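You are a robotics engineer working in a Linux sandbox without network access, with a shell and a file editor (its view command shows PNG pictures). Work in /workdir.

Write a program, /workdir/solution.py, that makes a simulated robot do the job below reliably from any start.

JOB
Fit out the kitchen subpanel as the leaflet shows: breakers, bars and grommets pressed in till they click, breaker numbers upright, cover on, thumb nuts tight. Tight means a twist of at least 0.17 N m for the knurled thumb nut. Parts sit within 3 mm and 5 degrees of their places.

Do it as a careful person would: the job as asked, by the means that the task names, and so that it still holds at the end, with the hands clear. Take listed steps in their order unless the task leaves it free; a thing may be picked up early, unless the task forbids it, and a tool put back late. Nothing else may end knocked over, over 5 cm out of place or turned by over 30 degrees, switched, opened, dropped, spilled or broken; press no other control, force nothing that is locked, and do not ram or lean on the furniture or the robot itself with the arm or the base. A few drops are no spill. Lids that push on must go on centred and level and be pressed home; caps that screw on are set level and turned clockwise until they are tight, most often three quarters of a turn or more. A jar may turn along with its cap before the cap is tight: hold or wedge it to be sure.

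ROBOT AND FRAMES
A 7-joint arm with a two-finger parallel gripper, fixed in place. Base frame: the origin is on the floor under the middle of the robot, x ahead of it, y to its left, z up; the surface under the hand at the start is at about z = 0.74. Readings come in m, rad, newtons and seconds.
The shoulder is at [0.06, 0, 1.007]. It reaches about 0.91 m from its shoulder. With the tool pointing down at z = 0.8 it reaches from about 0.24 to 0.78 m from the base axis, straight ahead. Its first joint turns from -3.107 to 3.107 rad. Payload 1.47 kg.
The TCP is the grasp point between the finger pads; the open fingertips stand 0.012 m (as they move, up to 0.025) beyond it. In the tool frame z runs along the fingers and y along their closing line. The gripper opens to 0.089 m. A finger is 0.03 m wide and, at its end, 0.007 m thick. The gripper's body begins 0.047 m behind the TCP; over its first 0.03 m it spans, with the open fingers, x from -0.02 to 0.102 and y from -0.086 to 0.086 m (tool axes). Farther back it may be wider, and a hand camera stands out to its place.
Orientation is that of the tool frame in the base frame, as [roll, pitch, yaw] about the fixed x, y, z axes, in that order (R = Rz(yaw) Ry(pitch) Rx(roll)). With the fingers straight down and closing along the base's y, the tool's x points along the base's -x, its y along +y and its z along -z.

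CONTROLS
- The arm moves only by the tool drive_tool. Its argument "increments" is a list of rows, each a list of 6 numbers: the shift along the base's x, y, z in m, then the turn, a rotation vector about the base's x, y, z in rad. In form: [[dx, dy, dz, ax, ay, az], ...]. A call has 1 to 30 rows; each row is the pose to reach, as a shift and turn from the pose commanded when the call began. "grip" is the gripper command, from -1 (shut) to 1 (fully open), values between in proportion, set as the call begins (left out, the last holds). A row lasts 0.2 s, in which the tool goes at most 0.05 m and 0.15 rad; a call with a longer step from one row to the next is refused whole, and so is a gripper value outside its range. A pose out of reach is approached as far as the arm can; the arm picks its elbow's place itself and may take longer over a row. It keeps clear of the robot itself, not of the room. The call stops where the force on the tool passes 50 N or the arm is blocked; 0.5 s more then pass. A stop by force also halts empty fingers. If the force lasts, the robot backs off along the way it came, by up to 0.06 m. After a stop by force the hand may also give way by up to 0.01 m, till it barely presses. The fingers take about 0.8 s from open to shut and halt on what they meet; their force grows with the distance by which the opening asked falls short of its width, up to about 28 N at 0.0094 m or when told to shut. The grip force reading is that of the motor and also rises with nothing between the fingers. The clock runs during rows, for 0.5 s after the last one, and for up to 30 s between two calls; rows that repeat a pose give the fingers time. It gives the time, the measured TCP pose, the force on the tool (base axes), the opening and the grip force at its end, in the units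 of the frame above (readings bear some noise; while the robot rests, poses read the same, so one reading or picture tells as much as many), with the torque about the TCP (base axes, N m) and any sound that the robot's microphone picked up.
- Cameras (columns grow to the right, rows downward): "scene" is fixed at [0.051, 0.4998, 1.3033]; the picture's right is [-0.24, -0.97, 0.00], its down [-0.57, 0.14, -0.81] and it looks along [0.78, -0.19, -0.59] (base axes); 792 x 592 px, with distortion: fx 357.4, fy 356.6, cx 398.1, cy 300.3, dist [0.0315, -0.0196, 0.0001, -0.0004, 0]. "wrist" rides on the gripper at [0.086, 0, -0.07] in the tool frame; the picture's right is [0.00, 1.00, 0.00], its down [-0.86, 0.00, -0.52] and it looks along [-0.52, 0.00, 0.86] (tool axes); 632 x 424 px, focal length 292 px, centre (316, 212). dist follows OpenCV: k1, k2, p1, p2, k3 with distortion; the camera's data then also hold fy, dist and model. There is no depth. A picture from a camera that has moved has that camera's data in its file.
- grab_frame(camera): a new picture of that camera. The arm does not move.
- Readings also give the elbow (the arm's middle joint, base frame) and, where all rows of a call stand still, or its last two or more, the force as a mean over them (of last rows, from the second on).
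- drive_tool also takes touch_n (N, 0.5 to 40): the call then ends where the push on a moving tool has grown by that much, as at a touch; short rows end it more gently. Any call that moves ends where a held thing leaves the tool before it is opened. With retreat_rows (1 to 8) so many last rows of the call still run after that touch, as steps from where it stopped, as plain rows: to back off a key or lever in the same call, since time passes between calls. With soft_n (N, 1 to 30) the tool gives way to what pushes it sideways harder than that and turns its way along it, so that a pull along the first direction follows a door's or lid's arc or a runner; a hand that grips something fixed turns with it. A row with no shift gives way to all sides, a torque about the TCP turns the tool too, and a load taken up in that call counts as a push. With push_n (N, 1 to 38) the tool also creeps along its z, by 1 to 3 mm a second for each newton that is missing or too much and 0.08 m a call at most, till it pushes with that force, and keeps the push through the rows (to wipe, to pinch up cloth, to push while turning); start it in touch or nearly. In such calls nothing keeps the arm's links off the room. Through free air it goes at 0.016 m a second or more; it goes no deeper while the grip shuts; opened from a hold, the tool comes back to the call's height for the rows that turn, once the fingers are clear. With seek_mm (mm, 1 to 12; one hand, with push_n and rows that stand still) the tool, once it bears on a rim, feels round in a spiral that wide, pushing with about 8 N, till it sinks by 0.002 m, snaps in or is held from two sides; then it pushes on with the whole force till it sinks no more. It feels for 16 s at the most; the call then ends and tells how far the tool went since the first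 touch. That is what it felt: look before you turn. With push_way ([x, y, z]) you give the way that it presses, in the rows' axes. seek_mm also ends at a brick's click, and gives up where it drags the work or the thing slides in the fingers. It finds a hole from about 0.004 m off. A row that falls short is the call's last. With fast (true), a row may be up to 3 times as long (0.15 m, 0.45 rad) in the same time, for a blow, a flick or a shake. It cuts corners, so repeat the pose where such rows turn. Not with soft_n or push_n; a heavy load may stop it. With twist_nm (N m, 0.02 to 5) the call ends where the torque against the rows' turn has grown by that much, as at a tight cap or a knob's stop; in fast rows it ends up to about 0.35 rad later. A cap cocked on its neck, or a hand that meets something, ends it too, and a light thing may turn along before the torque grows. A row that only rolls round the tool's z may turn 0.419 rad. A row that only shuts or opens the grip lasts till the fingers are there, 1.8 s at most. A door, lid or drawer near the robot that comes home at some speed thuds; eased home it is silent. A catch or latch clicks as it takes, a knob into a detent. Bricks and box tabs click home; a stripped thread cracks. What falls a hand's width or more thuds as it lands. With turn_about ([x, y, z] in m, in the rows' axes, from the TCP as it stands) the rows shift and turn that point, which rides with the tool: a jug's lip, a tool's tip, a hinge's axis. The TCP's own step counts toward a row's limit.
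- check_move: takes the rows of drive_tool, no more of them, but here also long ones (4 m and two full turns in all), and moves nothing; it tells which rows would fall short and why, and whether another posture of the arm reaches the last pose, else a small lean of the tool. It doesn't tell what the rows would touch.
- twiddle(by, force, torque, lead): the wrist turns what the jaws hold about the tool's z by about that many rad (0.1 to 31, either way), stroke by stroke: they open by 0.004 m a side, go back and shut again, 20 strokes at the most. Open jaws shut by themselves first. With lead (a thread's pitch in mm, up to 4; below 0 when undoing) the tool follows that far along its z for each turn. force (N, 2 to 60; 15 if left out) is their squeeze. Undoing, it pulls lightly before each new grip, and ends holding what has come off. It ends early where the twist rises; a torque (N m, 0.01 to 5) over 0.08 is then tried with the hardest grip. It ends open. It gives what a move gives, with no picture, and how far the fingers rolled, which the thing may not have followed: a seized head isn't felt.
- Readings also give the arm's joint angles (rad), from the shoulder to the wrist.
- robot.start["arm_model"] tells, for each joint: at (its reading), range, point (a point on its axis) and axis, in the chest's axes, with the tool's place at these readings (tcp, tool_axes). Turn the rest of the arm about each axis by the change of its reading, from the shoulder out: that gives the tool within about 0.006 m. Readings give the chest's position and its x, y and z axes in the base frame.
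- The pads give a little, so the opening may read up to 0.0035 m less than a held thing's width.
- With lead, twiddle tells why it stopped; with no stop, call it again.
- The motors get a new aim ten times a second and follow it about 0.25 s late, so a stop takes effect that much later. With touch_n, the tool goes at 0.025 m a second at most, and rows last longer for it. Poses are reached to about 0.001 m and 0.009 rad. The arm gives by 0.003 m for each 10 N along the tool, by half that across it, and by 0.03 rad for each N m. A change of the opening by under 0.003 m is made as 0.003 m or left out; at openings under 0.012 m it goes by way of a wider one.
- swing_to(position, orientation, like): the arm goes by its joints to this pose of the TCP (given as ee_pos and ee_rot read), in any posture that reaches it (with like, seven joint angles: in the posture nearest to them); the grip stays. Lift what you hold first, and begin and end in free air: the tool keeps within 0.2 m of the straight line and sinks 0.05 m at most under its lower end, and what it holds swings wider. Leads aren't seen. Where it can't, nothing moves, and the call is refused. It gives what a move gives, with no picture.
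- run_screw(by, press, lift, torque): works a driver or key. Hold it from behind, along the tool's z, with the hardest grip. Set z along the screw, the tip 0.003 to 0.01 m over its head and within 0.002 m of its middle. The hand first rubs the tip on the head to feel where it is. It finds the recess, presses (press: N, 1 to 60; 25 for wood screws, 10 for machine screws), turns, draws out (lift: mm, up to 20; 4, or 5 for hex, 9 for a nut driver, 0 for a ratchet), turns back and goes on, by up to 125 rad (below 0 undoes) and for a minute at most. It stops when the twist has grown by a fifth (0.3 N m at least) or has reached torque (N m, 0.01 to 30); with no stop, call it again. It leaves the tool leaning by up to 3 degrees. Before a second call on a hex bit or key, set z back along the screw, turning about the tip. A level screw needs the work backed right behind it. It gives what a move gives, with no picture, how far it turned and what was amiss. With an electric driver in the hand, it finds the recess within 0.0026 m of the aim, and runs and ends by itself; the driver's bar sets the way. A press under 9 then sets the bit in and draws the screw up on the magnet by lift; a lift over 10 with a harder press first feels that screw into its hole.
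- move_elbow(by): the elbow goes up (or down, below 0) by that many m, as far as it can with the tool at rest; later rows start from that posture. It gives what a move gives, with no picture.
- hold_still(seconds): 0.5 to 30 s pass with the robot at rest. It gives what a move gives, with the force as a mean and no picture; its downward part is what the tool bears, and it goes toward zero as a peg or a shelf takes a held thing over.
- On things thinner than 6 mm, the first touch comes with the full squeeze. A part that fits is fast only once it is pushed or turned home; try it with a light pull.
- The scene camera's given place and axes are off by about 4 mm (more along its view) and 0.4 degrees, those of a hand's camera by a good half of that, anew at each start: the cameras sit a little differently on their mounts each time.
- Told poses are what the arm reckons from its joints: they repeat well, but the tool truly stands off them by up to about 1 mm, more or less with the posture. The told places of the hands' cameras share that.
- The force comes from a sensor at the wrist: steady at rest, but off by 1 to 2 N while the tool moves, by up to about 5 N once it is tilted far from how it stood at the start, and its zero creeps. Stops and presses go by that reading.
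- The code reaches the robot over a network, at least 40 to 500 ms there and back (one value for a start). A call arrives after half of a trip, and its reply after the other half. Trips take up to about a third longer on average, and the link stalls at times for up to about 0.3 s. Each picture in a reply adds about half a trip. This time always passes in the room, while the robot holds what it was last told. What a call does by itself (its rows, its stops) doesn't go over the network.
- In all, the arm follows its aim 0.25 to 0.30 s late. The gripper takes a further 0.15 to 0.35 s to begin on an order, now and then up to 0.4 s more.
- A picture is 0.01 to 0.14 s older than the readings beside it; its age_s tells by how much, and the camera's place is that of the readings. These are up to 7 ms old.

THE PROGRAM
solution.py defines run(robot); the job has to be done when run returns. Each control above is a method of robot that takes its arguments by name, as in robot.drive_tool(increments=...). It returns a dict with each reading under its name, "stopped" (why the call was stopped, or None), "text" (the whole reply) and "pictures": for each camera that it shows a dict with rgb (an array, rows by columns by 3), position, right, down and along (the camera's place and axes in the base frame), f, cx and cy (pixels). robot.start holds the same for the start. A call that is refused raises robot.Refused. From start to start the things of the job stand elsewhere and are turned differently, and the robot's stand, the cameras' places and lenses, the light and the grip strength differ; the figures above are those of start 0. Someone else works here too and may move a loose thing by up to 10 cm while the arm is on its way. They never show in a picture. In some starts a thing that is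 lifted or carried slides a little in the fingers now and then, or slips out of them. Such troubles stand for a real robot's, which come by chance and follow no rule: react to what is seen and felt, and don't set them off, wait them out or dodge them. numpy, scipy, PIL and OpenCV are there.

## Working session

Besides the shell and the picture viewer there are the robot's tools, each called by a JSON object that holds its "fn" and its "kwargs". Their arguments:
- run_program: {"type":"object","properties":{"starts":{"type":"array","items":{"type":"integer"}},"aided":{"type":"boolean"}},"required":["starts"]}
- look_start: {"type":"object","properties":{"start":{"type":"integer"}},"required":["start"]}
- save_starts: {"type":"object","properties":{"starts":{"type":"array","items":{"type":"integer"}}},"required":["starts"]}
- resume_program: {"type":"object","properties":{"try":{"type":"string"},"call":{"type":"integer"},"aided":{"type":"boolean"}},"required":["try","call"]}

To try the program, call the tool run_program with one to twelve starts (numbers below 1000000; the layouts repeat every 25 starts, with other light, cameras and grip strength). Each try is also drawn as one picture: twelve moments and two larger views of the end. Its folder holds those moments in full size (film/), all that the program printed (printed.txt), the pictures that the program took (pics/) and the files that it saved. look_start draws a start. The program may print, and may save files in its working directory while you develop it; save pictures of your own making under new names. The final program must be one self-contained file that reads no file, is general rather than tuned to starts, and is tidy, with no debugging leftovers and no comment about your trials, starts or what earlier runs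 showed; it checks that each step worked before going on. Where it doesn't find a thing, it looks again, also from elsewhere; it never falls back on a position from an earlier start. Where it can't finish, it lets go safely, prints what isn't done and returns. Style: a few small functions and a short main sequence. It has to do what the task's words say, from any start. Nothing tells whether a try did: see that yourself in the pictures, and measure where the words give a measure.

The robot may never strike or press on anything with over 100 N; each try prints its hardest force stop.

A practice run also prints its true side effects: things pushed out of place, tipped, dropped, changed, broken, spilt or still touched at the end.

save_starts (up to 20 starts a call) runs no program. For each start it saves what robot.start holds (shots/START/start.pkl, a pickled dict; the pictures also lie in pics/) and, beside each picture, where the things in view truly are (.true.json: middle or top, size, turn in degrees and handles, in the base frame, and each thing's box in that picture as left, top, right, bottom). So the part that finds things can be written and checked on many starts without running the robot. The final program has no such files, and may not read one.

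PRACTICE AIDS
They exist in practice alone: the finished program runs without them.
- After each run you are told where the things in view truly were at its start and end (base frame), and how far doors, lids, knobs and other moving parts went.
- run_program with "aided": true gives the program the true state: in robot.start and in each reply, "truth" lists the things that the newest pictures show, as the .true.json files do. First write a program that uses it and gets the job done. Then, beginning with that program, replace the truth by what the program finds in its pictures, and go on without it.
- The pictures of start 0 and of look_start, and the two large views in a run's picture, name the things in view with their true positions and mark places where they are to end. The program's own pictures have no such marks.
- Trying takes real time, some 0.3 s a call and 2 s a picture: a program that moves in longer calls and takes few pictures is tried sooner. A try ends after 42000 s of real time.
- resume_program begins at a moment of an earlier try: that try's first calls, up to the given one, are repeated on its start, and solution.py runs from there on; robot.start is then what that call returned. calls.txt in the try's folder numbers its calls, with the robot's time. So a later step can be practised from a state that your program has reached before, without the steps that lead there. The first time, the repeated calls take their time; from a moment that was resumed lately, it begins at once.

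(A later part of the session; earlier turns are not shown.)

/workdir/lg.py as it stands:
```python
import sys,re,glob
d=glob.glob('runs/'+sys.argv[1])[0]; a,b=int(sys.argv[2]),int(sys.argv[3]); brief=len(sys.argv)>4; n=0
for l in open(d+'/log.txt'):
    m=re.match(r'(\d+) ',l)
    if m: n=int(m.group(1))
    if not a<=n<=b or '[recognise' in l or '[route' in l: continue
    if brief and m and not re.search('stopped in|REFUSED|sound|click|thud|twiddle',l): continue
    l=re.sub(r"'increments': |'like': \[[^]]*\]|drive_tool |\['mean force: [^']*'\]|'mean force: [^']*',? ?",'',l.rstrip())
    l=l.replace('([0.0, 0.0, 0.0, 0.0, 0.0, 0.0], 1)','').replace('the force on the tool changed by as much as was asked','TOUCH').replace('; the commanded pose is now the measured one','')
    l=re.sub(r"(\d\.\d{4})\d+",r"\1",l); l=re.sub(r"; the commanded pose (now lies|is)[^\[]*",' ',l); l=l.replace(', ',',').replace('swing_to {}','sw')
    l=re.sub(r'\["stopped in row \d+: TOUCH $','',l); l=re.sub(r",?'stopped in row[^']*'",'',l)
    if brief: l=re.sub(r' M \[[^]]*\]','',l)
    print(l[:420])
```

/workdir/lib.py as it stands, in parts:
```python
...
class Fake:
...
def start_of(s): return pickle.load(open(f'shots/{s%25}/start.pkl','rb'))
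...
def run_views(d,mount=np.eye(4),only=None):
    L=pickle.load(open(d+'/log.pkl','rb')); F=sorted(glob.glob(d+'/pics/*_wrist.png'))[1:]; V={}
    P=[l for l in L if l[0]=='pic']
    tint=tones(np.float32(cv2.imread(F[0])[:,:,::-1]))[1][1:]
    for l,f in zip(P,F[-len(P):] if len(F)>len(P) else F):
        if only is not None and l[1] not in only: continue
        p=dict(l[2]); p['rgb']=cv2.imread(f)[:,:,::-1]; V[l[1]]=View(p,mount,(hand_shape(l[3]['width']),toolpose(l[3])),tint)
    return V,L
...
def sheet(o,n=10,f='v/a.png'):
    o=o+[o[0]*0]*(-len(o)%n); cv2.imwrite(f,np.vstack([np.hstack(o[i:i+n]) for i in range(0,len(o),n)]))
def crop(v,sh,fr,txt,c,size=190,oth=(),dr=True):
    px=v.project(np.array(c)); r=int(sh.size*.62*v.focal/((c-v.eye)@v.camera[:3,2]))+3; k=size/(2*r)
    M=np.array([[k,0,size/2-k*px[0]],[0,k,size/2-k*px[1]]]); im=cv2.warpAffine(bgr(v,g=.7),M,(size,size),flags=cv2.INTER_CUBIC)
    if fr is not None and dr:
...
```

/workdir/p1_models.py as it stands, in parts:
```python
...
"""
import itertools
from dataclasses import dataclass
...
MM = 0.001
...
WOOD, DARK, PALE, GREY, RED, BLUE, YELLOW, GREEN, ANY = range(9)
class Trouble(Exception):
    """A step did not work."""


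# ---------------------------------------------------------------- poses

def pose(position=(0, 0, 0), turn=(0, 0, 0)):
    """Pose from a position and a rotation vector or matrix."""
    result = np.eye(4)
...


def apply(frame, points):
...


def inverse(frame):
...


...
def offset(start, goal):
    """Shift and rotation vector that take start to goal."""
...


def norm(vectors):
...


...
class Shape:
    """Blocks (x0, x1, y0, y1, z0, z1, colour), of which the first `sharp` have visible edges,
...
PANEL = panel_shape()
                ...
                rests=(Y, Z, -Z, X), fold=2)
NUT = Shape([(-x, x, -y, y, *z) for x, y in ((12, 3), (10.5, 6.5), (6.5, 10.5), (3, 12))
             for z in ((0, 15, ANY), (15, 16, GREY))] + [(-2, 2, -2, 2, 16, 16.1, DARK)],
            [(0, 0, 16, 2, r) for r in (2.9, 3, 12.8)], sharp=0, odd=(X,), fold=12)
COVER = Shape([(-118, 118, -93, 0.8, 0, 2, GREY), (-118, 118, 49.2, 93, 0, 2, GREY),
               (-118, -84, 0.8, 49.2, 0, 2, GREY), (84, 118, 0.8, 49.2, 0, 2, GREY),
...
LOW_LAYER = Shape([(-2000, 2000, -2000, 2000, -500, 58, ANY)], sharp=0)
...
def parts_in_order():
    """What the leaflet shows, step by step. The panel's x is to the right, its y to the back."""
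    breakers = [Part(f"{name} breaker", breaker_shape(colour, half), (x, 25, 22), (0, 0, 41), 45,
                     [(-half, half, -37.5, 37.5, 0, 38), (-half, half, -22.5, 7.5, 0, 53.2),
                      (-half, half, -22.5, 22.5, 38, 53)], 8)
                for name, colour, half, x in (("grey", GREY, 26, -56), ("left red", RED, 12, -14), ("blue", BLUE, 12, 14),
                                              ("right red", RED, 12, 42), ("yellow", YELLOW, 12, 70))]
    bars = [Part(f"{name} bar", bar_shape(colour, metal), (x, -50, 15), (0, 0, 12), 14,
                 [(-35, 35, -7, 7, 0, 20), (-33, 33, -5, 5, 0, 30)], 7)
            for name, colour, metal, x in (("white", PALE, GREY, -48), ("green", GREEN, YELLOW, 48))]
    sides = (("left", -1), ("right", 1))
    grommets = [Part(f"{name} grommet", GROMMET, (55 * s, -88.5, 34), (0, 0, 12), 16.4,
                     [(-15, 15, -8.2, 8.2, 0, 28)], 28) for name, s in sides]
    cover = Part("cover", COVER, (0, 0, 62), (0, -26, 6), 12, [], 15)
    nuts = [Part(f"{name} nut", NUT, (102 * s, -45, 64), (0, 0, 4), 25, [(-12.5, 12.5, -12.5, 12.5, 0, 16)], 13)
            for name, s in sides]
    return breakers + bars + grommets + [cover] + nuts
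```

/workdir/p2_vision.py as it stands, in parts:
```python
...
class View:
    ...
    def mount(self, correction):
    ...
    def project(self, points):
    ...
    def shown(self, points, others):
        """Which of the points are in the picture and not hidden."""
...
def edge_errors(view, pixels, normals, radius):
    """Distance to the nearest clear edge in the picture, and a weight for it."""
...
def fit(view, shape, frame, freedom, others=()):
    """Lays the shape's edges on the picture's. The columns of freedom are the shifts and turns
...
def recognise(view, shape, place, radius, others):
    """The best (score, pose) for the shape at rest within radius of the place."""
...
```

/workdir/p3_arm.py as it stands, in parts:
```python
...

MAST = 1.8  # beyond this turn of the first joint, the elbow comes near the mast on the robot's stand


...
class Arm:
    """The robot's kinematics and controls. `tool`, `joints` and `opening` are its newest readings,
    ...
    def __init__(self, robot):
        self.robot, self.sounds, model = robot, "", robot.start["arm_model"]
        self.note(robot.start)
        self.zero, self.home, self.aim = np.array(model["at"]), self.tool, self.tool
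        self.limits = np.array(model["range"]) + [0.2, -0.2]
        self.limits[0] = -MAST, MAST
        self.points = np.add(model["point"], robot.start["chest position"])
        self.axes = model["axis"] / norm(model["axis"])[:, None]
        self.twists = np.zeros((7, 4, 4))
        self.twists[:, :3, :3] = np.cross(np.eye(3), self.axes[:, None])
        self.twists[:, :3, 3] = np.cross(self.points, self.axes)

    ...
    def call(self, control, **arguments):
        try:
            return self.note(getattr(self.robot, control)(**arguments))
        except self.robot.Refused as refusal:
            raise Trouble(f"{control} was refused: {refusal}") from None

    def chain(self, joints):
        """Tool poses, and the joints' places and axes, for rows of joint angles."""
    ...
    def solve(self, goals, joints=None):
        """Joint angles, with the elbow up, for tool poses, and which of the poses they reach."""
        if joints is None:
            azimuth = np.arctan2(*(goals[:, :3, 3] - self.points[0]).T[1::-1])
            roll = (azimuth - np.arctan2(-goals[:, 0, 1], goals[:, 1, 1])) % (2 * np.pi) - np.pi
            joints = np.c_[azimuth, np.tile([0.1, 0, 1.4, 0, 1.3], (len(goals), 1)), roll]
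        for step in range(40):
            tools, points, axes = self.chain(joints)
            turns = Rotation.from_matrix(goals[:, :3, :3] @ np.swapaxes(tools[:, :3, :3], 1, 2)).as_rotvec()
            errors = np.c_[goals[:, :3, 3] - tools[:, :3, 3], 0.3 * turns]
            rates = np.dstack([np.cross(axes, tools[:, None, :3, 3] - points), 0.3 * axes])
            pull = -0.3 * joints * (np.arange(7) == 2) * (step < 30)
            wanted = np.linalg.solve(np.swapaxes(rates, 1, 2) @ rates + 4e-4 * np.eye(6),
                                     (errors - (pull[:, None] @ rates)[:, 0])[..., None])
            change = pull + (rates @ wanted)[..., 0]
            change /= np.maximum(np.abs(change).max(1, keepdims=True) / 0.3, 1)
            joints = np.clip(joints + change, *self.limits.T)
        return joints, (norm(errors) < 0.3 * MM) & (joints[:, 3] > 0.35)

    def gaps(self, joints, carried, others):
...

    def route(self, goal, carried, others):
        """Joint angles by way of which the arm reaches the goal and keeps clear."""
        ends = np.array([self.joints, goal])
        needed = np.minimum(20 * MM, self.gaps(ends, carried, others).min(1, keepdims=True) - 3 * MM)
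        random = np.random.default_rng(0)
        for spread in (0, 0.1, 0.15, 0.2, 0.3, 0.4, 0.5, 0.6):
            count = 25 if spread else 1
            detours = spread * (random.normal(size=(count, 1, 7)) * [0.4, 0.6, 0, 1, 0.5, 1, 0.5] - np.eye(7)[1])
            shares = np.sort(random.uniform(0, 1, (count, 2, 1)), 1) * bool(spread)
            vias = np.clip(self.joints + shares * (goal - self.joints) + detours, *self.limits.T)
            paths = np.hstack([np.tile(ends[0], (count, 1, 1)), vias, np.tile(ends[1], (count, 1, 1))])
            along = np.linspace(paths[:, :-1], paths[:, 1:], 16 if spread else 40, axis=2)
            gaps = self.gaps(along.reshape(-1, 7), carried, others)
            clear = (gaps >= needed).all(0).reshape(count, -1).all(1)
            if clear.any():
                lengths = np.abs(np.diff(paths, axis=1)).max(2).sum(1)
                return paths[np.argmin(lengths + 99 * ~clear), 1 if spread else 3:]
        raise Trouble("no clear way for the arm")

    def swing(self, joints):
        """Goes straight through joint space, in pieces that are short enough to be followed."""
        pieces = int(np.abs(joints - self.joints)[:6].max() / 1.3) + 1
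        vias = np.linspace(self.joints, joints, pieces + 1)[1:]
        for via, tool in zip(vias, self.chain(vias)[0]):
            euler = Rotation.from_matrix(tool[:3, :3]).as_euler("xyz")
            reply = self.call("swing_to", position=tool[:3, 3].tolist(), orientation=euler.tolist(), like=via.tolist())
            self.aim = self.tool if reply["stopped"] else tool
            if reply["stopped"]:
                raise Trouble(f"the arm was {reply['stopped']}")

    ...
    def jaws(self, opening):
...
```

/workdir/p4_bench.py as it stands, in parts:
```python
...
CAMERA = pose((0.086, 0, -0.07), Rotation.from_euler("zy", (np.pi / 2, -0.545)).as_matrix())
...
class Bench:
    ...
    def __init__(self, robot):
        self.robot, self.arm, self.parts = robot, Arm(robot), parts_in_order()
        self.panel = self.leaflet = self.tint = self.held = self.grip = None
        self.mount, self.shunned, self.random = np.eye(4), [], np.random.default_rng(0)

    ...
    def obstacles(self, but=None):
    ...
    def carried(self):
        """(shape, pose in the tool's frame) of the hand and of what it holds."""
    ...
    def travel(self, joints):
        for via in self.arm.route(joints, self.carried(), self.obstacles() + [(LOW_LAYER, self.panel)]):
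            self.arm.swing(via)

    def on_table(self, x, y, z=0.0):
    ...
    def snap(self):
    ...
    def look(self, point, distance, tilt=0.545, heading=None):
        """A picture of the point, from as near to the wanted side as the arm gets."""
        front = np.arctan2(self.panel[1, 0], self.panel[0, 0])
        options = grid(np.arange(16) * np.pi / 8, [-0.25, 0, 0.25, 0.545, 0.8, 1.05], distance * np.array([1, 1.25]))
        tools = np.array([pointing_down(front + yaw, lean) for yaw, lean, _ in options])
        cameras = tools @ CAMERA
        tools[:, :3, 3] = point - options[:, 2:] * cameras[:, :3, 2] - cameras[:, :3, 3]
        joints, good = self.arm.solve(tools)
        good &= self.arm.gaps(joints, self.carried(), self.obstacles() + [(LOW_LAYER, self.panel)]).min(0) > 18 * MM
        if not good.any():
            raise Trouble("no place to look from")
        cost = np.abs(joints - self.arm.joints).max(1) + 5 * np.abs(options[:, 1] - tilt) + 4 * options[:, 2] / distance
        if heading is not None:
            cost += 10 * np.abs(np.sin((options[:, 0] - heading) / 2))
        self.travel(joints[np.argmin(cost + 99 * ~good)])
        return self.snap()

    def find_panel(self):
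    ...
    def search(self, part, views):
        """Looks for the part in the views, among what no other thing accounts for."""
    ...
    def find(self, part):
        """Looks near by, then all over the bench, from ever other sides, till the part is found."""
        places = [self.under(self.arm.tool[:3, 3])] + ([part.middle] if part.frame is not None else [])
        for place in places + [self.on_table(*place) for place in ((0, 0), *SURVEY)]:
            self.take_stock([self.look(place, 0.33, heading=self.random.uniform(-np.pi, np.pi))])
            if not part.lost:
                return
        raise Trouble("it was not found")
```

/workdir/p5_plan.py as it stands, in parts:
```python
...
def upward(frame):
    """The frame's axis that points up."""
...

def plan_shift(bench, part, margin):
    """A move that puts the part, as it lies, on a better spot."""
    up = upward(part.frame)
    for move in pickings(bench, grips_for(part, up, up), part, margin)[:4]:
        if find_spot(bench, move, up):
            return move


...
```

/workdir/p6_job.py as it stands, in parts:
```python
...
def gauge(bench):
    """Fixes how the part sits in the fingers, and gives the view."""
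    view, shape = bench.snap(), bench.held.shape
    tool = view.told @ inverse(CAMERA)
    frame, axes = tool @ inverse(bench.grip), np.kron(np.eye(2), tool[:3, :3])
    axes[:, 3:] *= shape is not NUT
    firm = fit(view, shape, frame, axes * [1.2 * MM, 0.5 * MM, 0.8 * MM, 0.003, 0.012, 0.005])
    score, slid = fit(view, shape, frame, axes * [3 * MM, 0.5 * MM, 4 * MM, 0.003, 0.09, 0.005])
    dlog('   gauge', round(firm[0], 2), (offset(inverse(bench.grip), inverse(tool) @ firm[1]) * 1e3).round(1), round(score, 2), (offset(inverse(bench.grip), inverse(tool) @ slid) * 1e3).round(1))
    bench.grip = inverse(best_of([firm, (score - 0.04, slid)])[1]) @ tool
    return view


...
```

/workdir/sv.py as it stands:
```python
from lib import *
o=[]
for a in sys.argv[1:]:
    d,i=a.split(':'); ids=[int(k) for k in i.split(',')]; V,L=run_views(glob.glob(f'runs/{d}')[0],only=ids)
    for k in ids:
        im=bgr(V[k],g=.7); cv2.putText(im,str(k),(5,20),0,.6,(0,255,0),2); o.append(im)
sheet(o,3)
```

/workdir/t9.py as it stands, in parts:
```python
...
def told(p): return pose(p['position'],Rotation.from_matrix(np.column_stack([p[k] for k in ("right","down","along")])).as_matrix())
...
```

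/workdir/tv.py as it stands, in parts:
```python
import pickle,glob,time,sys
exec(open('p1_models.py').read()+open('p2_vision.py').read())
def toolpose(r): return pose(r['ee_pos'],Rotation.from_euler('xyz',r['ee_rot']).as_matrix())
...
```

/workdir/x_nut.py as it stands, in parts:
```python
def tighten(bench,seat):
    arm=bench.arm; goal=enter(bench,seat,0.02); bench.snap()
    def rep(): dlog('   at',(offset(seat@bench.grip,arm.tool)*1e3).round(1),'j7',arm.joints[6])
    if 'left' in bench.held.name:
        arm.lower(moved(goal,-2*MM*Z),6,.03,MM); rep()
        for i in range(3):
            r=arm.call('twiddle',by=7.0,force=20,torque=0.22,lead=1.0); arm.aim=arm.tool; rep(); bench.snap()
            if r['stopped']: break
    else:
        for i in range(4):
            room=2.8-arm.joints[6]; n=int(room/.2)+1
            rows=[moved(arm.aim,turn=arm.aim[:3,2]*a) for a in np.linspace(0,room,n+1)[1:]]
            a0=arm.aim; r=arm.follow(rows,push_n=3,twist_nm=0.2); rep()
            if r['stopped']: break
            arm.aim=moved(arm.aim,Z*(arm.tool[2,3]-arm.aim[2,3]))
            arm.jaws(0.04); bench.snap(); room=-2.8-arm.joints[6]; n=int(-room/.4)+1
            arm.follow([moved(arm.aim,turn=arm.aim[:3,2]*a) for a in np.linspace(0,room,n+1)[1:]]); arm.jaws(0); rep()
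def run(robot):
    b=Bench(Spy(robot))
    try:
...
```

View /workdir/v/a.png

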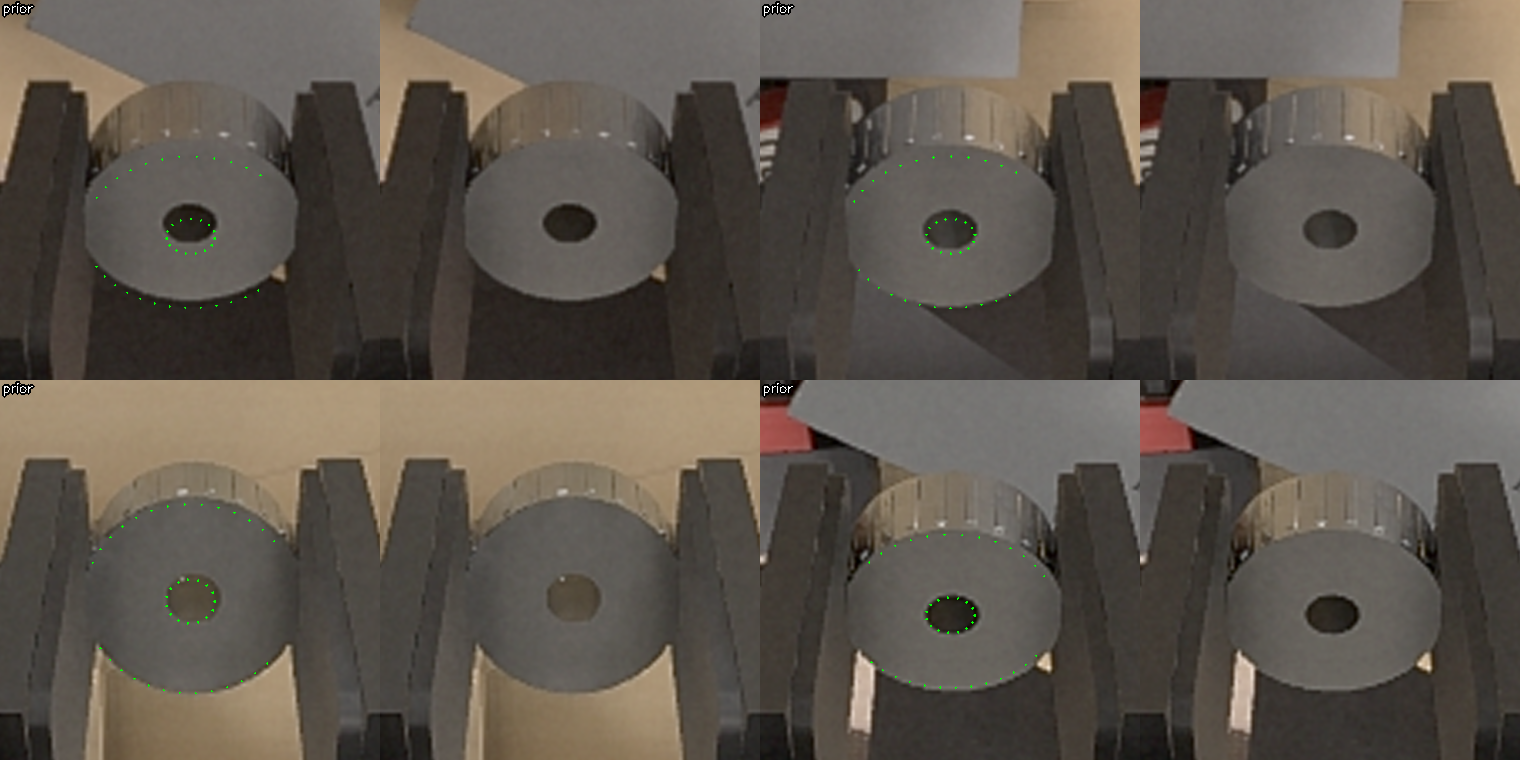

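```bash
cd /workdir && cat > t16.py <<'EOF'
from lib import *
def ring(v,fr,r,z,rad,sel=None):
    a=np.linspace(0,2*np.pi,72,endpoint=False); P=np.c_[r*np.cos(a),r*np.sin(a),z+0*a]*MM; Pw=apply(fr,P)
    px=v.project(Pw); out=v.project(apply(fr,P*[1.01,1.01,1]))-px; t=np.roll(px,-1,0)-np.roll(px,1,0); n=t[:,::-1]*[-1,1]/norm(t)[:,None]
    ok=v.shown(Pw,[])
    if sel: ok&=sel(Pw)
    e,w=edge_errors(v,px[ok],n[ok],rad); return a[ok],px[ok]+e[:,None]*n[ok],n[ok],w
for d in sys.argv[1:]:
    d=glob.glob('runs/'+d)[0]; V,L=run_views(d); G=[l for l in L if l[0] in('gauge','pick')]
    for a,g in zip(G,G[1:]):
        if a[0]!='pick' or g[0]!='gauge' or g[6]<10: continue
        v=V[g[5]]; v.mount(g[2]); tool=v.told@inverse(CAMERA); f0=tool@inverse(a[7])@pose(-.7*MM*Z); p=np.array([0,0,13.3,3.2,13.3])
        near=lambda Pw:(Pw-f0[:3,3])@tool[:3,0]>.008
        for it in range(4):
            fr=f0@pose([p[0]*MM,p[1]*MM,0]); R=[(2,16,ring(v,fr,p[2],16,4 if it<2 else 2)),(3,16,ring(v,fr,p[3],16,4 if it<2 else 2)),(4,0,ring(v,fr,p[4],0,5 if it<2 else 2,near))]
            def res(q): return np.concatenate([((v.project(apply(f0,np.c_[q[0]+q[k]*np.cos(a_),q[1]+q[k]*np.sin(a_),z+0*a_]*MM))-px)*n).sum(1)*w for k,z,(a_,px,n,w) in R])
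            p=least_squares(res,p,loss='soft_l1',f_scale=.3).x
        print(d,g[5],(tool[:3,:3].T@f0[:3,:3]@[p[0],p[1],0]).round(2),p[2:].round(2))
    # on the table
    for k,v in V.items():
        tr=[l for l in L if l[0]=='pic' and l[1]==k][0][4]; v.mount(G[0][2])
        for x in tr:
            c=np.array(x['centre'])
            if 'thumb' in x['name'] and abs(c[2]-.748)<.0006 and norm(c-v.eye)<.2:
                f0=pose(np.r_[c[:2],.7402]); p=np.array([0,0,13.3,3.2])
                try:
                  for it in range(4):
                    fr=f0@pose([p[0]*MM,p[1]*MM,0]); R=[(2,16,ring(v,fr,p[2],16,3 if it<2 else 1.5)),(3,16,ring(v,fr,p[3],16,3 if it<2 else 1.5))]
                    p=least_squares(res,p,loss='soft_l1',f_scale=.3).x
                  print('  table',k,p.round(2))
                except Exception as e: pass
EOF
python3 t16.py 012_start3 012_start10 012_start6; python3 sv.py 012_start3:48,52,55 012_start10:66,53,56
```

```text
runs/012_start3 38 [ 1.45 -0.1  -0.  ] [13.47  3.21  9.92]
runs/012_start3 61 [ 0.4  -0.06  0.  ] [13.6   3.28 11.96]
  table 32 [-0.15  0.62 13.54  3.1 ]
  table 43 [-0.19  0.55 13.28  3.64]
  table 43 [-0.69  0.65 13.47  3.16]
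  table 48 [-0.39  0.32 13.53  3.1 ]
  table 55 [-0.6   0.54 13.61  3.06]
runs/012_start10 39 [0.04 0.39 0.01] [13.43  3.31 11.68]
runs/012_start10 51 [-0.6   0.26 -0.  ] [13.57  3.25 13.58]
  table 45 [ 0.04 -0.73 13.54  3.19]
runs/012_start6 42 [0.11 0.4  0.1 ] [13.57  3.32 15.3 ]
runs/012_start6 56 [-0.29  0.21 -0.  ] [13.65  3.17 13.66]
runs/012_start6 72 [0.1  0.16 0.  ] [13.33  3.17 10.05]
runs/012_start6 84 [-0.57  0.23  0.  ] [13.56  3.22 13.33]
  table 50 [-0.45  0.92 13.46  2.99]
  table 66 [-0.97  0.31 13.65  2.91]
  table 78 [-0.72  0.32 13.46  2.94]
```

View /workdir/v/a.png

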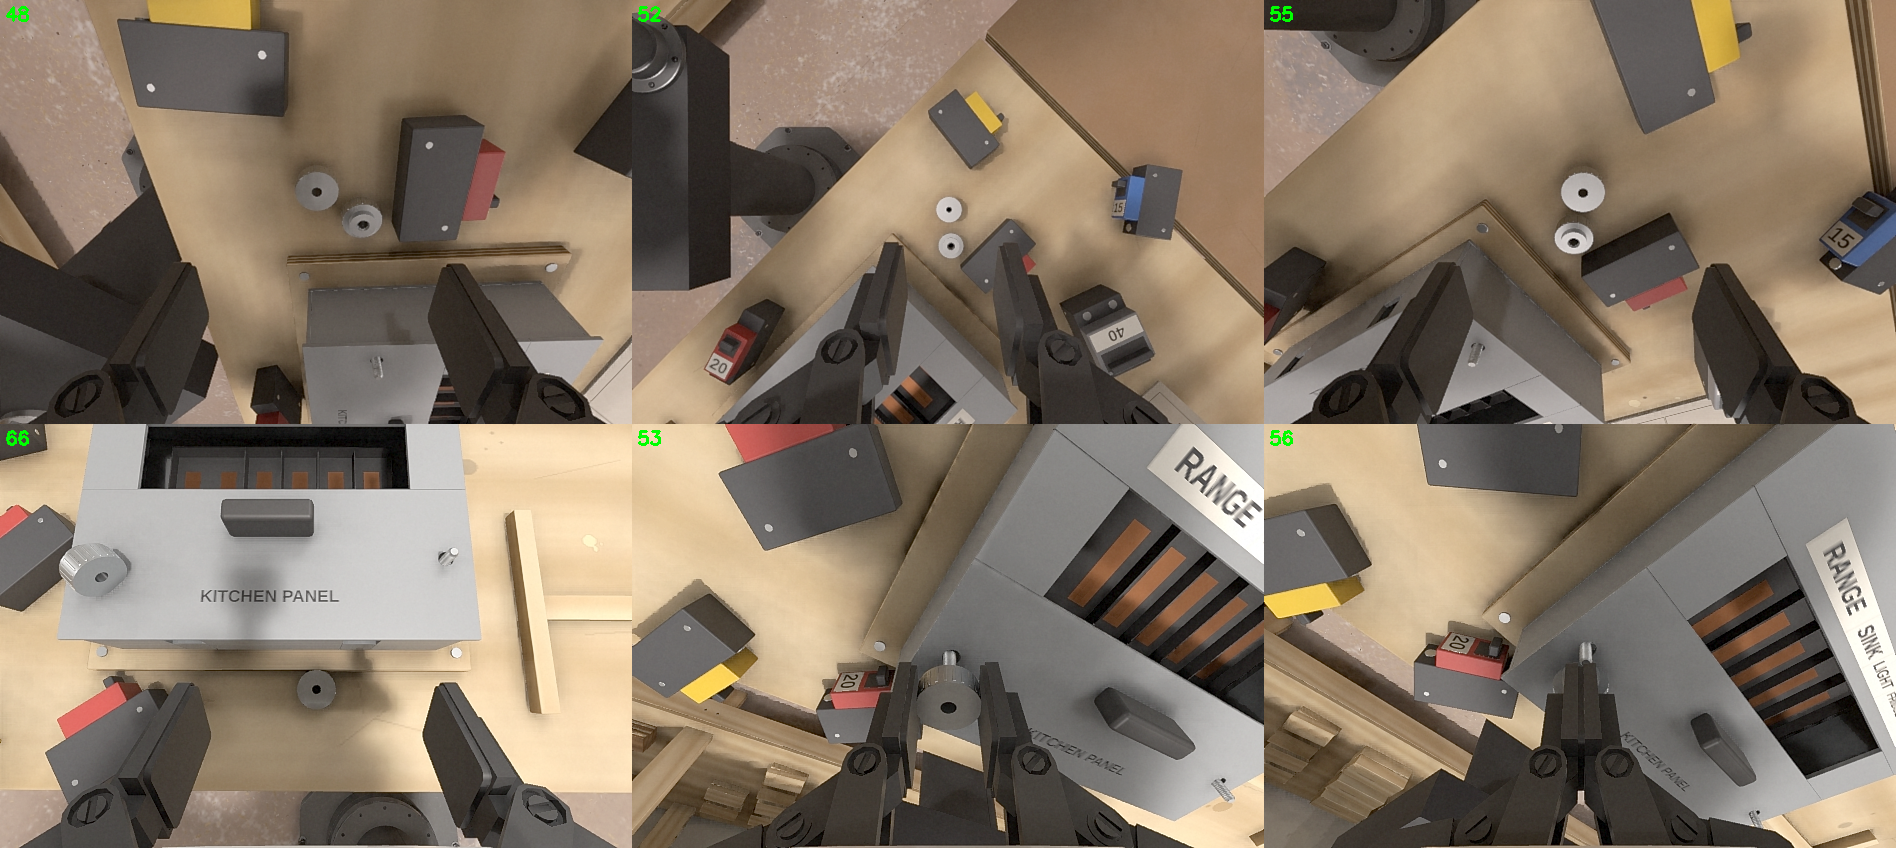

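```bash
cd /workdir && cat > t17.py <<'EOF'
from lib import *
o=[]
for d,ks,c in (('012_start3',(43,48,55),(0.113,0.51,0.748)),('012_start10',(66,),(0.485,0.298,0.817)),('012_start6',None,(0.364,0.273,0.752)),('012_start6',None,(0.167,0.445,0.817))):
    V,L=run_views('runs/'+d); G=[l for l in L if l[0]=='state'][0]
    for k in ks or list(V)[-2:]:
        v=V[k]; v.mount(G[2]); 
        if v.shown(np.array([c]),[])[0]: o.append(crop(v,NUT,pose(np.array(c)-8*MM*Z),f'{d} {k}',np.array(c),size=380,dr=False))
sheet(o,4)
EOF
python3 t17.py; python3 lg.py 012_start6 25 110 b | cut -c1-250
```

```text
   gauge 0.67 [ 0.5  0.3  0.4 -1.2  2.  -0.9] 0.67 [ 0.5  0.3  0.4 -1.2  2.1 -0.9]
   panel off 0.74 [-0.  -0.1  0.  -0.1  0.1  0.6]
26 {([0.0,-0.5,-81.5,-2.4,-0.5,-0.3],25),'touch_n': 3} t 58.7 [0.2536,0.4019,0.834] F [0.2,-0.1,-3.0] w 0.0129 28.1  stopped in row 25: TOUCH 
   left 0.5
27 {([0.0,0.0,-6.5,0.0,0.0,0.0],9),'touch_n': 10} t 61.1 [0.2536,0.4018,0.834] F [-0.3,-0.3,-2.4] w 0.0129 28.2  stopped in row 9: TOUCH 
   seated [ 0.3 -0.1  0.5  3.3 -1.5 -0.6]
   [sight 0.2s] ('left nut',([-207.8,271.5,0.1],[45.0,-0.1,-0.0]))
MOVE left nut 25 3.8 False tilt 42
   gauge 0.47 [ 1.6  0.2 -1.1 -0.   0.   0. ] 0.64 [ 4.3  0.3 -4.4 -0.   0.   0. ]
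43 {([-0.3,0.2,-92.1,-0.0,0.0,-0.0],11),'touch_n': 3} t 95.3 [0.573,0.2274,0.7717] F [-0.1,-0.1,0.4] w 0.0252 28.1  stopped in row 6: TOUCH 
   [sight 0.1s] ('left nut',([358.1,90.0,0.1],[45.0,-0.1,-0.0]))
MOVE left nut 25 0.7 True tilt 0
   gauge 0.52 [ 1.6  0.2 -1.1  0.   0.  -0. ] 0.71 [ 4.9  0.2 -4.3  0.   0.  -0. ]
   panel off 0.77 [ 0.1 -0.   0.3 -0.3 -0.1 -0. ]
57 {([-1.4,-4.6,-86.1,-0.3,-0.1,-0.0],13),'touch_n': 3} t 119.6 [0.1663,0.4562,0.8461] F [0.3,-0.3,0.3] w 0.0266 28.5  stopped in row 5: TOUCH 
   left 17.1
59 {([0.0,0.0,-19.0,-0.0,-0.0,-0.0],22),'touch_n': 6} t 121.7 [0.1664,0.4565,0.8461] F [0.0,-0.6,0.3] w 0.0266 27.7  stopped in row 7: TOUCH 
   at [ 0.1  0.1 17.1  2.6 -0.  -2.7] j7 0.045
60 twiddle {'by': 7.0,'force': 20,'torque': 0.22,'lead': 1.0} t 141.0 [0.1658,0.4599,0.8542] F [0.3,0.0,-0.1] w 0.0 23.0  the grip shut on nothing ['fingers rolled: 2.793','strokes: 2'] ('NEWKEYS',{'fingers rolled': 2.793,'strokes': 2})
   at [ -0.5   3.5  25.2   5.4  -1.8 353.3] j7 -0.281
   seated [ -0.5   3.5  25.2   5.4  -1.8 353.3]
   [sight 0.3s] ('right nut',([80.6,129.1,0.1],[45.0,-0.1,-0.0]))
MOVE right nut 25 2.1 False tilt 0
   gauge 0.56 [ 1.6  0.1 -0.9  0.   0.   0. ] 0.68 [ 3.4  0.1 -2.7  0.   0.   0. ]
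73 {([1.6,-3.0,-88.7,-0.0,0.0,-0.0],10),'touch_n': 3} t 166.8 [0.5951,0.2215,0.768] F [0.2,-0.1,0.2] w 0.0266 27.9  stopped in row 7: TOUCH 
   [sight 0.1s] ('right nut',([363.2,88.7,0.1],[-45.0,-0.1,-0.0]))
MOVE right nut 25 0.6 True tilt 0
   gauge 0.49 [ 1.4  0.2 -1.2  0.  -0.   0. ] 0.68 [ 4.2  0.2 -3.9  0.  -0.   0. ]
   panel off 0.77 [ 0.1  0.1 -0.  -0.2 -0.2 -0.4]
85 {([-3.1,-2.8,-85.9,-0.2,-0.2,-0.4],13),'touch_n': 3} t 187.4 [0.3091,0.3138,0.8457] F [0.0,-0.1,0.8] w 0.0266 28.4  stopped in row 5: TOUCH 
   left 16.8
   at [ 1.0000e-01  2.0000e-01  1.6900e+01  6.2000e+00  1.9000e+00 -2.7027e+03] j7 2.815
   at [ 2.0000e-01 -1.0000e-01  1.6100e+01  4.4000e+00 -4.3000e+00  2.9195e+03] j7 -2.815
   at [ 4.0000e-01  5.0000e-01  1.6100e+01  2.0000e+00 -2.1000e+00 -2.6987e+03] j7 2.808
   at [   4.8   -7.9   15.3  -11.8   18.6 2897.5] j7 -2.789
   at [   14.1     3.8    15.5    63.     20.1 -2687.5] j7 2.803
   at [ 3.0000e-01 -2.0000e-01  5.2000e+00  3.6000e+00 -1.1000e+00  2.9055e+03] j7 -2.8
   at [ 1.2000e+00  9.0000e-01  4.7000e+00  9.0000e-01 -1.3000e+00 -2.6987e+03] j7 2.813
   at [   6.8   -5.     3.5  -18.9    3.7 2914.4] j7 -2.801
   seated [   6.8   -5.     3.5  -18.9    3.7 2914.4]
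```

View /workdir/v/a.png

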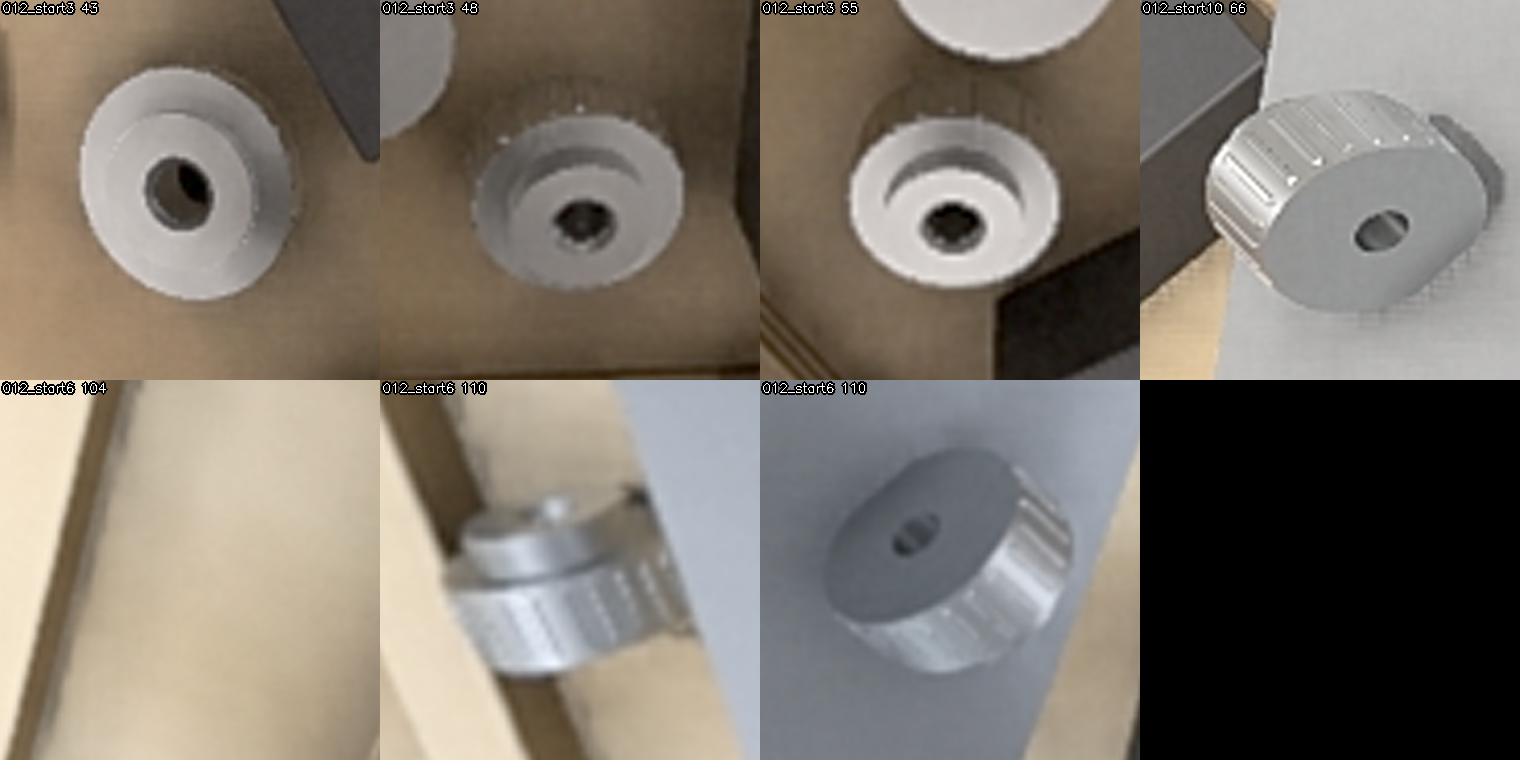

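```bash
cd /workdir && cat > t18.py <<'EOF'
from lib import *
exec(open('t16.py').read().split('for d in sys.argv')[0].split('\n',1)[1])
V,L=run_views('runs/012_start3'); G=[l for l in L if l[0]=='state'][0]
f0=pose([0.113,0.51,.7402]); p=np.array([0,0,4.1,9,13.4,10.7])
for k in (43,48,55): V[k].mount(G[2])
for it in range(5):
    fr=f0@pose([p[0]*MM,p[1]*MM,0]); R=[(V[k],j,ring(V[k],fr,p[j],p[5] if j==4 else 16,2.5 if it<2 else 1.2)) for k in (43,48,55) for j in (2,3,4)]
    def res(q): return np.concatenate([((v.project(apply(f0,np.c_[q[0]+q[j]*np.cos(a_),q[1]+q[j]*np.sin(a_),(q[5] if j==4 else 16)+0*a_]*MM))-px)*n).sum(1)*w for v,j,(a_,px,n,w) in R])
    p=least_squares(res,p,loss='soft_l1',f_scale=.3).x
print(p.round(2))
import re
out=[]
for d in glob.glob('runs/01[012]_*'):
    s=int(d.split('start')[1]); arm=Arm(Fake(start_of(s))); q=arm.joints
    for l in open(d+'/log.txt'):
        m=re.search(r"^(\d+) swing_to.*?'like': (\[[^]]*\])",l)
        if not m: continue
        g=np.array(eval(m.group(2))); bad='REFUSED' in l
        _,P,_=arm.chain(np.linspace(q,g,30)); out.append((bad,d,m.group(1),q,g,P,l))
        if not bad: q=g
print(len(out),sum(o[0] for o in out)); print(arm.points.round(3),arm.zero)
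def dist(P,c):
    S=np.concatenate([np.linspace(P[:,1],P[:,2],8),np.linspace(P[:,2],P[:,3],4),np.linspace(P[:,3],P[:,5],8)]).reshape(-1,3); i=norm(S[:,:2]-c).argmin(); return norm(S[i,:2]-c),S[i,2]
r=sorted([(*dist(o[5],[-.115,.157]),o[0],o[1],o[2],o[4].tolist(),re.findall(r' (\d\.\d+) +$',o[6].rstrip('\n'))) for o in out])
for i,x in enumerate(r):
    if i<32 or x[2]: print(f'{x[0]:.3f} z{x[1]:.2f}',*x[2:])
pickle.dump(out,open('v/sw.pkl','wb'))
EOF
python3 t18.py
```

```text
[ 0.05  0.56  4.18  9.04 13.56 10.89]
324 15
[[ 0.06   0.     1.007]
 [ 0.06   0.     1.007]
 [ 0.026 -0.245  1.165]
 [ 0.067 -0.231  1.195]
 [ 0.336 -0.046  1.324]
 [ 0.336 -0.046  1.324]
 [ 0.392  0.006  1.227]] [ 1.43484 -1.00234 -0.81577  2.1293  -0.67946  1.77657 -2.3925 ]
0.001 z1.19 True runs/012_start10 74 [-0.55, -1.01, 0.76, 2.38, -1.06, -0.29, 2.49] []
0.001 z1.19 True runs/012_start10 75 [-0.55, -1.01, 0.76, 2.38, -1.06, -0.29, 2.49] []
0.001 z1.19 True runs/012_start10 79 [-0.55, -1.01, 0.76, 2.38, -1.06, -0.29, 2.49] []
0.001 z1.19 True runs/012_start10 80 [-0.55, -1.01, 0.76, 2.38, -1.06, -0.29, 2.49] []
0.002 z1.13 True runs/012_start10 71 [-0.27, -1.17, 0.58, 2.75, -0.99, -0.3, 1.7] []
0.003 z1.19 False runs/012_start10 63 [-0.68, -1.09, 0.88, 2.33, -0.67, -0.42, 0.91] ['1.38']
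0.003 z1.10 True runs/012_start10 78 [-0.54, -0.89, 0.56, 2.48, -0.46, 0.01, 0.14] []
0.004 z1.18 True runs/012_start10 77 [-0.67, -0.99, 0.76, 2.35, -0.92, -0.27, 0.65] []
0.004 z1.10 False runs/012_start10 64 [-1.17, -1.82, 1.3, 2.72, -1.24, -1.35, 2.44] ['0.14']
0.007 z1.08 True runs/012_start10 73 [-0.52, -1.05, 0.76, 2.44, -1.1, -0.33, 2.41] []
0.011 z1.12 True runs/012_start10 76 [-0.73, -1.07, 0.75, 2.47, -0.83, -0.35, 0.81] []
0.012 z1.05 True runs/012_start10 72 [-0.16, -0.85, 0.57, 2.43, -0.98, 0.04, 2.3] []
0.051 z1.22 True runs/012_start15 12 [-0.54, -0.78, 0.01, 2.78, -0.21, 0.63, 0.39] []
0.065 z1.24 True runs/012_start10 59 [-0.34, -0.8, 0.71, 2.29, -0.64, -0.15, 1.11] []
0.084 z1.15 True runs/011_start1 191 [2.05, 0.98, 0.0, 1.11, -0.82, 1.62, 2.26] []
0.092 z1.15 True runs/011_start1 217 [2.01, 0.97, 0.01, 0.88, -0.59, 1.58, 1.56] []
0.093 z1.26 False runs/010_start2 1 [0.06, -0.32, 0.16, 2.16, -0.21, 1.13, 1.96] ['0.01']
0.103 z1.16 True runs/011_start1 244 [1.96, 0.92, 0.02, 0.7, -0.52, 1.69, 1.83] []
0.111 z1.22 False runs/010_start8 13 [-0.28, -0.01, 0.0, 2.16, -0.14, 0.45, 0.22] ['0.03']
0.111 z1.22 False runs/010_start8 11 [-0.24, -0.78, 0.02, 2.75, -0.41, 0.74, 0.81] ['0.02']
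0.114 z1.26 False runs/012_start10 12 [-0.36, -0.51, -0.01, 2.56, 0.54, 0.75, -1.1] ['0.01']
0.114 z1.26 False runs/012_start10 14 [-0.21, 0.27, 0.0, 1.8, 0.21, 0.54, -0.36] ['0.03']
0.120 z1.27 False runs/012_start15 2 [0.19, -0.77, 0.01, 2.78, -0.17, 0.61, 0.31] ['0.01']
0.124 z1.13 False runs/011_start1 216 [1.86, 1.05, 0.04, 0.61, -0.16, 1.81, 0.01] ['0.05']
0.124 z1.13 False runs/011_start1 220 [1.83, 1.12, -0.0, 0.68, -0.11, 1.95, -0.18] ['0.04']
0.126 z1.17 False runs/011_start1 115 [1.85, 0.84, 0.0, 1.18, -0.47, 1.3, -1.12] ['0.02']
0.126 z1.17 False runs/011_start1 122 [1.64, 0.71, 0.01, 1.13, 0.05, 1.41, -1.45] ['0.03']
0.127 z1.10 False runs/011_start1 209 [1.84, 1.13, -0.0, 0.66, -0.11, 1.96, -0.18] ['0.05']
0.128 z1.26 False runs/011_start1 190 [1.82, 0.31, 0.03, 1.73, 0.02, 1.15, 1.86] ['0.08']
0.128 z1.26 False runs/011_start1 194 [1.39, -0.18, -0.0, 2.71, 0.91, 0.38, 1.61] ['0.02']
0.129 z1.10 False runs/011_start1 225 [1.51, 0.69, 0.02, 1.1, 0.22, 1.68, -0.98] ['0.03']
0.132 z1.28 False runs/010_start12 12 [-0.57, -0.37, -0.01, 2.39, 0.61, 1.08, -1.64] ['0.04']
```

```bash
cd /workdir && python3 - <<'EOF'
def sub(f,a,b,n=1):
    s=open(f).read(); assert a in s,(f,a); open(f,'w').write(s.replace(a,b,n))
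s=open('p1_models.py').read(); a=s.index('NUT = Shape('); b=s.index('COVER = Shape(')
s=s[:a]+'''NUT = Shape([(-x, x, -y, y, *z) for x, y in ((13, 3.4), (11.5, 6.7), (6.7, 11.5), (3.4, 13))
             for z in ((6, 15, ANY), (15, 16, GREY), (5.2, 6, GREY))]
            + [(-6.3, 6.3, -6.3, 6.3, 0, 5.2, GREY), (-2.2, 2.2, -2.2, 2.2, -0.1, 16.1, DARK)],
            [(0, 0, z, 2, r) for z, r in ((16, 3.15), (16, 3.2), (16, 13.5), (5.1, 13.5), (0, 9), (0, 4.1))],
            sharp=0, rests=(Z, -Z), odd=(X,), fold=12)
'''+s[b:]
s=s.replace('(0, 0, 4), 25, [(-12.5, 12.5, -12.5, 12.5, 0, 16)], 13)','(0, 0, 4), 27, [(-13.5, 13.5, -13.5, 13.5, 0, 16)], 13)')
open('p1_models.py','w').write(s)
sub('p3_arm.py','''MAST = 1.8  # beyond this turn of the first joint, the elbow comes near the mast on the robot's stand
''','''MAST = np.array([-0.115, 0.157])  # the upright on the robot's own stand, which the arm keeps away from
''')
sub('p3_arm.py','self.limits[0] = -MAST, MAST','self.limits[0] = -1.8, 1.8')
sub('p3_arm.py','''        return joints, (norm(errors) < 0.3 * MM) & (joints[:, 3] > 0.35)
''','''        unbent = (joints[:, 3] < 0.35) | (joints[:, 5] < 0.2)
        return joints, (norm(errors) < 0.3 * MM) & ~unbent & (self.mast_gap(joints) > 0)

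    def mast_gap(self, joints):
        points = self.chain(joints)[1]
        line = np.concatenate([np.linspace(points[:, j], points[:, j + 1], 8) for j in (1, 2, 3)])
        return norm(line[..., :2] - MAST).min(0) - 0.12
''')
s=open('p3_arm.py').read(); a=s.index('    def route('); b=s.index('    def swing(')
s=s[:a]+'''    def route(self, goal, carried, others, least=0.0):
        """Joint angles by way of which the arm reaches the goal and keeps clear, with at least so wide a detour."""
        def gaps(joints):
            return np.vstack([self.gaps(joints, carried, others), self.mast_gap(joints) + 20 * MM])

        ends = np.array([self.joints, goal])
        needed = np.minimum(20 * MM, gaps(ends).min(1, keepdims=True) - 3 * MM)
        for spread in [spread for spread in (0, 0.05, 0.1, 0.15, 0.2, 0.3, 0.4, 0.5, 0.6) if spread >= least]:
            count = 25 if spread else 1
            detours = self.random.normal(size=(count, 1, 7)) * [0.4, 0.7, 0, 1, 0.5, 1, 0.5] - 0.7 * np.eye(7)[1]
            shares = np.sort(self.random.uniform(0, 1, (count, 2, 1)), 1) * bool(spread)
            vias = np.clip(self.joints + shares * (goal - self.joints) + spread * detours, *self.limits.T)
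            paths = np.hstack([np.tile(ends[0], (count, 1, 1)), vias, np.tile(ends[1], (count, 1, 1))])
            along = np.linspace(paths[:, :-1], paths[:, 1:], 16 if spread else 40, axis=2)
            clear = (gaps(along.reshape(-1, 7)) >= needed).all(0).reshape(count, -1).all(1)
            if clear.any():
                lengths = np.abs(np.diff(paths, axis=1)).max(2).sum(1)
                return paths[np.argmin(lengths + 99 * ~clear), 1 if spread else 3:]
        raise Trouble("there is no clear way for the arm")

'''+s[b:]
s=s.replace('''        self.limits = np.array(model["range"])''','''        self.random = np.random.default_rng(0)
        self.limits = np.array(model["range"])''')
s=s.replace('''raise Trouble(f"{control} was refused: {refusal}") from None''','''raise Refusal(f"{control} was refused: {refusal}") from None''')
open('p3_arm.py','w').write(s)
sub('p1_models.py','''    """A step did not work."""
''','''    """A step did not work."""


class Refusal(Trouble):
    """The robot would not make a move."""
''')
sub('p4_bench.py','''        for via in self.arm.route(joints, self.carried(), self.obstacles() + [(LOW_LAYER, self.panel)]):
            self.arm.swing(via)
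''','''        for least in (0, 0.1, 0.2):
            with contextlib.suppress(Refusal):
                for via in self.arm.route(joints, self.carried(), self.obstacles() + [(LOW_LAYER, self.panel)], least):
                    self.arm.swing(via)
                return
        raise Trouble("the arm does not get there")
''')
sub('p1_models.py','import itertools','import contextlib\nimport itertools')
sub('p4_bench.py','''        if not good.any():
            raise Trouble("no place to look from")
''','')
sub('p4_bench.py','''        self.travel(joints[np.argmin(cost + 99 * ~good)])
        return self.snap()
''','''        for goal in joints[good][np.argsort(cost[good])][:16:4]:
            with contextlib.suppress(Trouble):
                self.travel(goal)
                break
        return self.snap()
''')
sub('p4_bench.py','''        self.mount, self.shunned, self.random = np.eye(4), [], np.random.default_rng(0)''','''        self.mount, self.shunned = np.eye(4), []''')
sub('p4_bench.py','heading=self.random','heading=self.arm.random')
sub('p5_plan.py','plan_shift(bench, part, margin):\n            return','plan_shift(bench, part, margin / 2):\n            return')
sub('p6_job.py','''    axes[:, 3:] *= shape is not NUT
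''','''    if shape is NUT:
        axes *= [1, 1, 0.3, 0, 0, 0]
''')
sub('x_nut.py',"for i in range(4):\n            room","for i in range(14):\n            room")
sub('x_nut.py',"arm.jaws(0); rep()\n","arm.jaws(0); rep()\n            if arm.opening<.02: break\n")
sub('x_nut.py',"for i in range(3):","for i in range(4):")
EOF
cat > t19.py <<'EOF'
from lib import *
o=[]
for d in sys.argv[1:]:
    d=glob.glob('runs/'+d)[0]; V,L=run_views(d); G=[l for l in L if l[0] in('gauge','pick')]; P=G[0][1]
    for v in V.values(): v.mount(G[0][2])
    for a,g in zip(G,G[1:]):
        if a[0]!='pick' or g[0]!='gauge' or g[6]<10: continue
        v=V[g[5]]; tool=v.told@inverse(CAMERA); f0=tool@inverse(a[7]); axes=np.kron(np.eye(2),tool[:3,:3])*[1,1,.3,0,0,0]
        r=[fit(v,NUT,f0,axes*k) for k in ([1.2*MM,.5*MM,.8*MM,0,0,0],[3*MM,.5*MM,4*MM,0,0,0],[3*MM,.5*MM,12*MM,0,0,0])]
        print(d[5:],g[5],*[(round(float(s),2),(offset(f0,f)[:3]@tool[:3,:3]*1e3).round(1).tolist()) for s,f in r])
    for k,v in V.items():
        for x in [l for l in L if l[0]=='pic' and l[1]==k][0][4]:
            c=np.array(x['centre'])
            if 'thumb' in x['name'] and c[2]<.755 and norm(c-v.eye)<.42 and v.shown(c[None],[(PANEL,P)])[0]:
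                sc,fr=recognise(v,NUT,np.r_[c[:2],P[2,3]],.01,[(PANEL,P)])
                if fr is not None: o.append(crop(v,NUT,fr,f'{sc:.2f} up{upward(fr).astype(int)} d{norm(c-v.eye):.2f}',c,size=150))
sheet(o[:60],12)
EOF
python3 t19.py 012_start3 012_start10 012_start6; python3 tp.py 0 1 4 5 7 8 11 12 13 14 | grep -o "FAIL\|^[0-9]* [0-9]*s [0-9]*" | tr '\n' ';'
```

```text
012_start3 38 (0.66, [1.9, -0.1, 0.2]) (0.68, [1.4, -0.1, 0.8]) (0.68, [1.2, -0.1, 0.9])
012_start3 61 (0.68, [1.1, -0.1, 0.0]) (0.68, [1.2, -0.0, -0.1]) (0.68, [1.2, -0.1, -0.1])
012_start10 39 (0.68, [0.3, 0.4, 0.1]) (0.71, [-0.2, 0.4, 0.7]) (0.71, [-0.3, 0.4, 0.8])
012_start10 51 (0.71, [0.1, 0.2, -0.0]) (0.71, [0.2, 0.2, -0.1]) (0.71, [0.2, 0.2, -0.1])
012_start6 42 (0.59, [0.3, 0.4, 0.0]) (0.59, [0.2, 0.3, 0.1]) (0.59, [0.2, 0.4, 0.2])
012_start6 56 (0.7, [0.4, 0.2, 0.0]) (0.69, [0.4, 0.2, -0.0]) (0.69, [0.4, 0.2, 0.0])
012_start6 72 (0.65, [0.6, 0.2, 0.2]) (0.7, [-0.2, 0.2, 1.0]) (0.7, [-0.3, 0.2, 1.1])
012_start6 84 (0.68, [0.1, 0.2, 0.0]) (0.68, [0.0, 0.2, 0.1]) (0.68, [0.0, 0.2, 0.1])
0 5s 27;1 4s 26;4 4s 24;5 5s 26;7 4s 27;8 4s 26;11 4s 25;12 4s 25;13 4s 25;14 3s 24;
```

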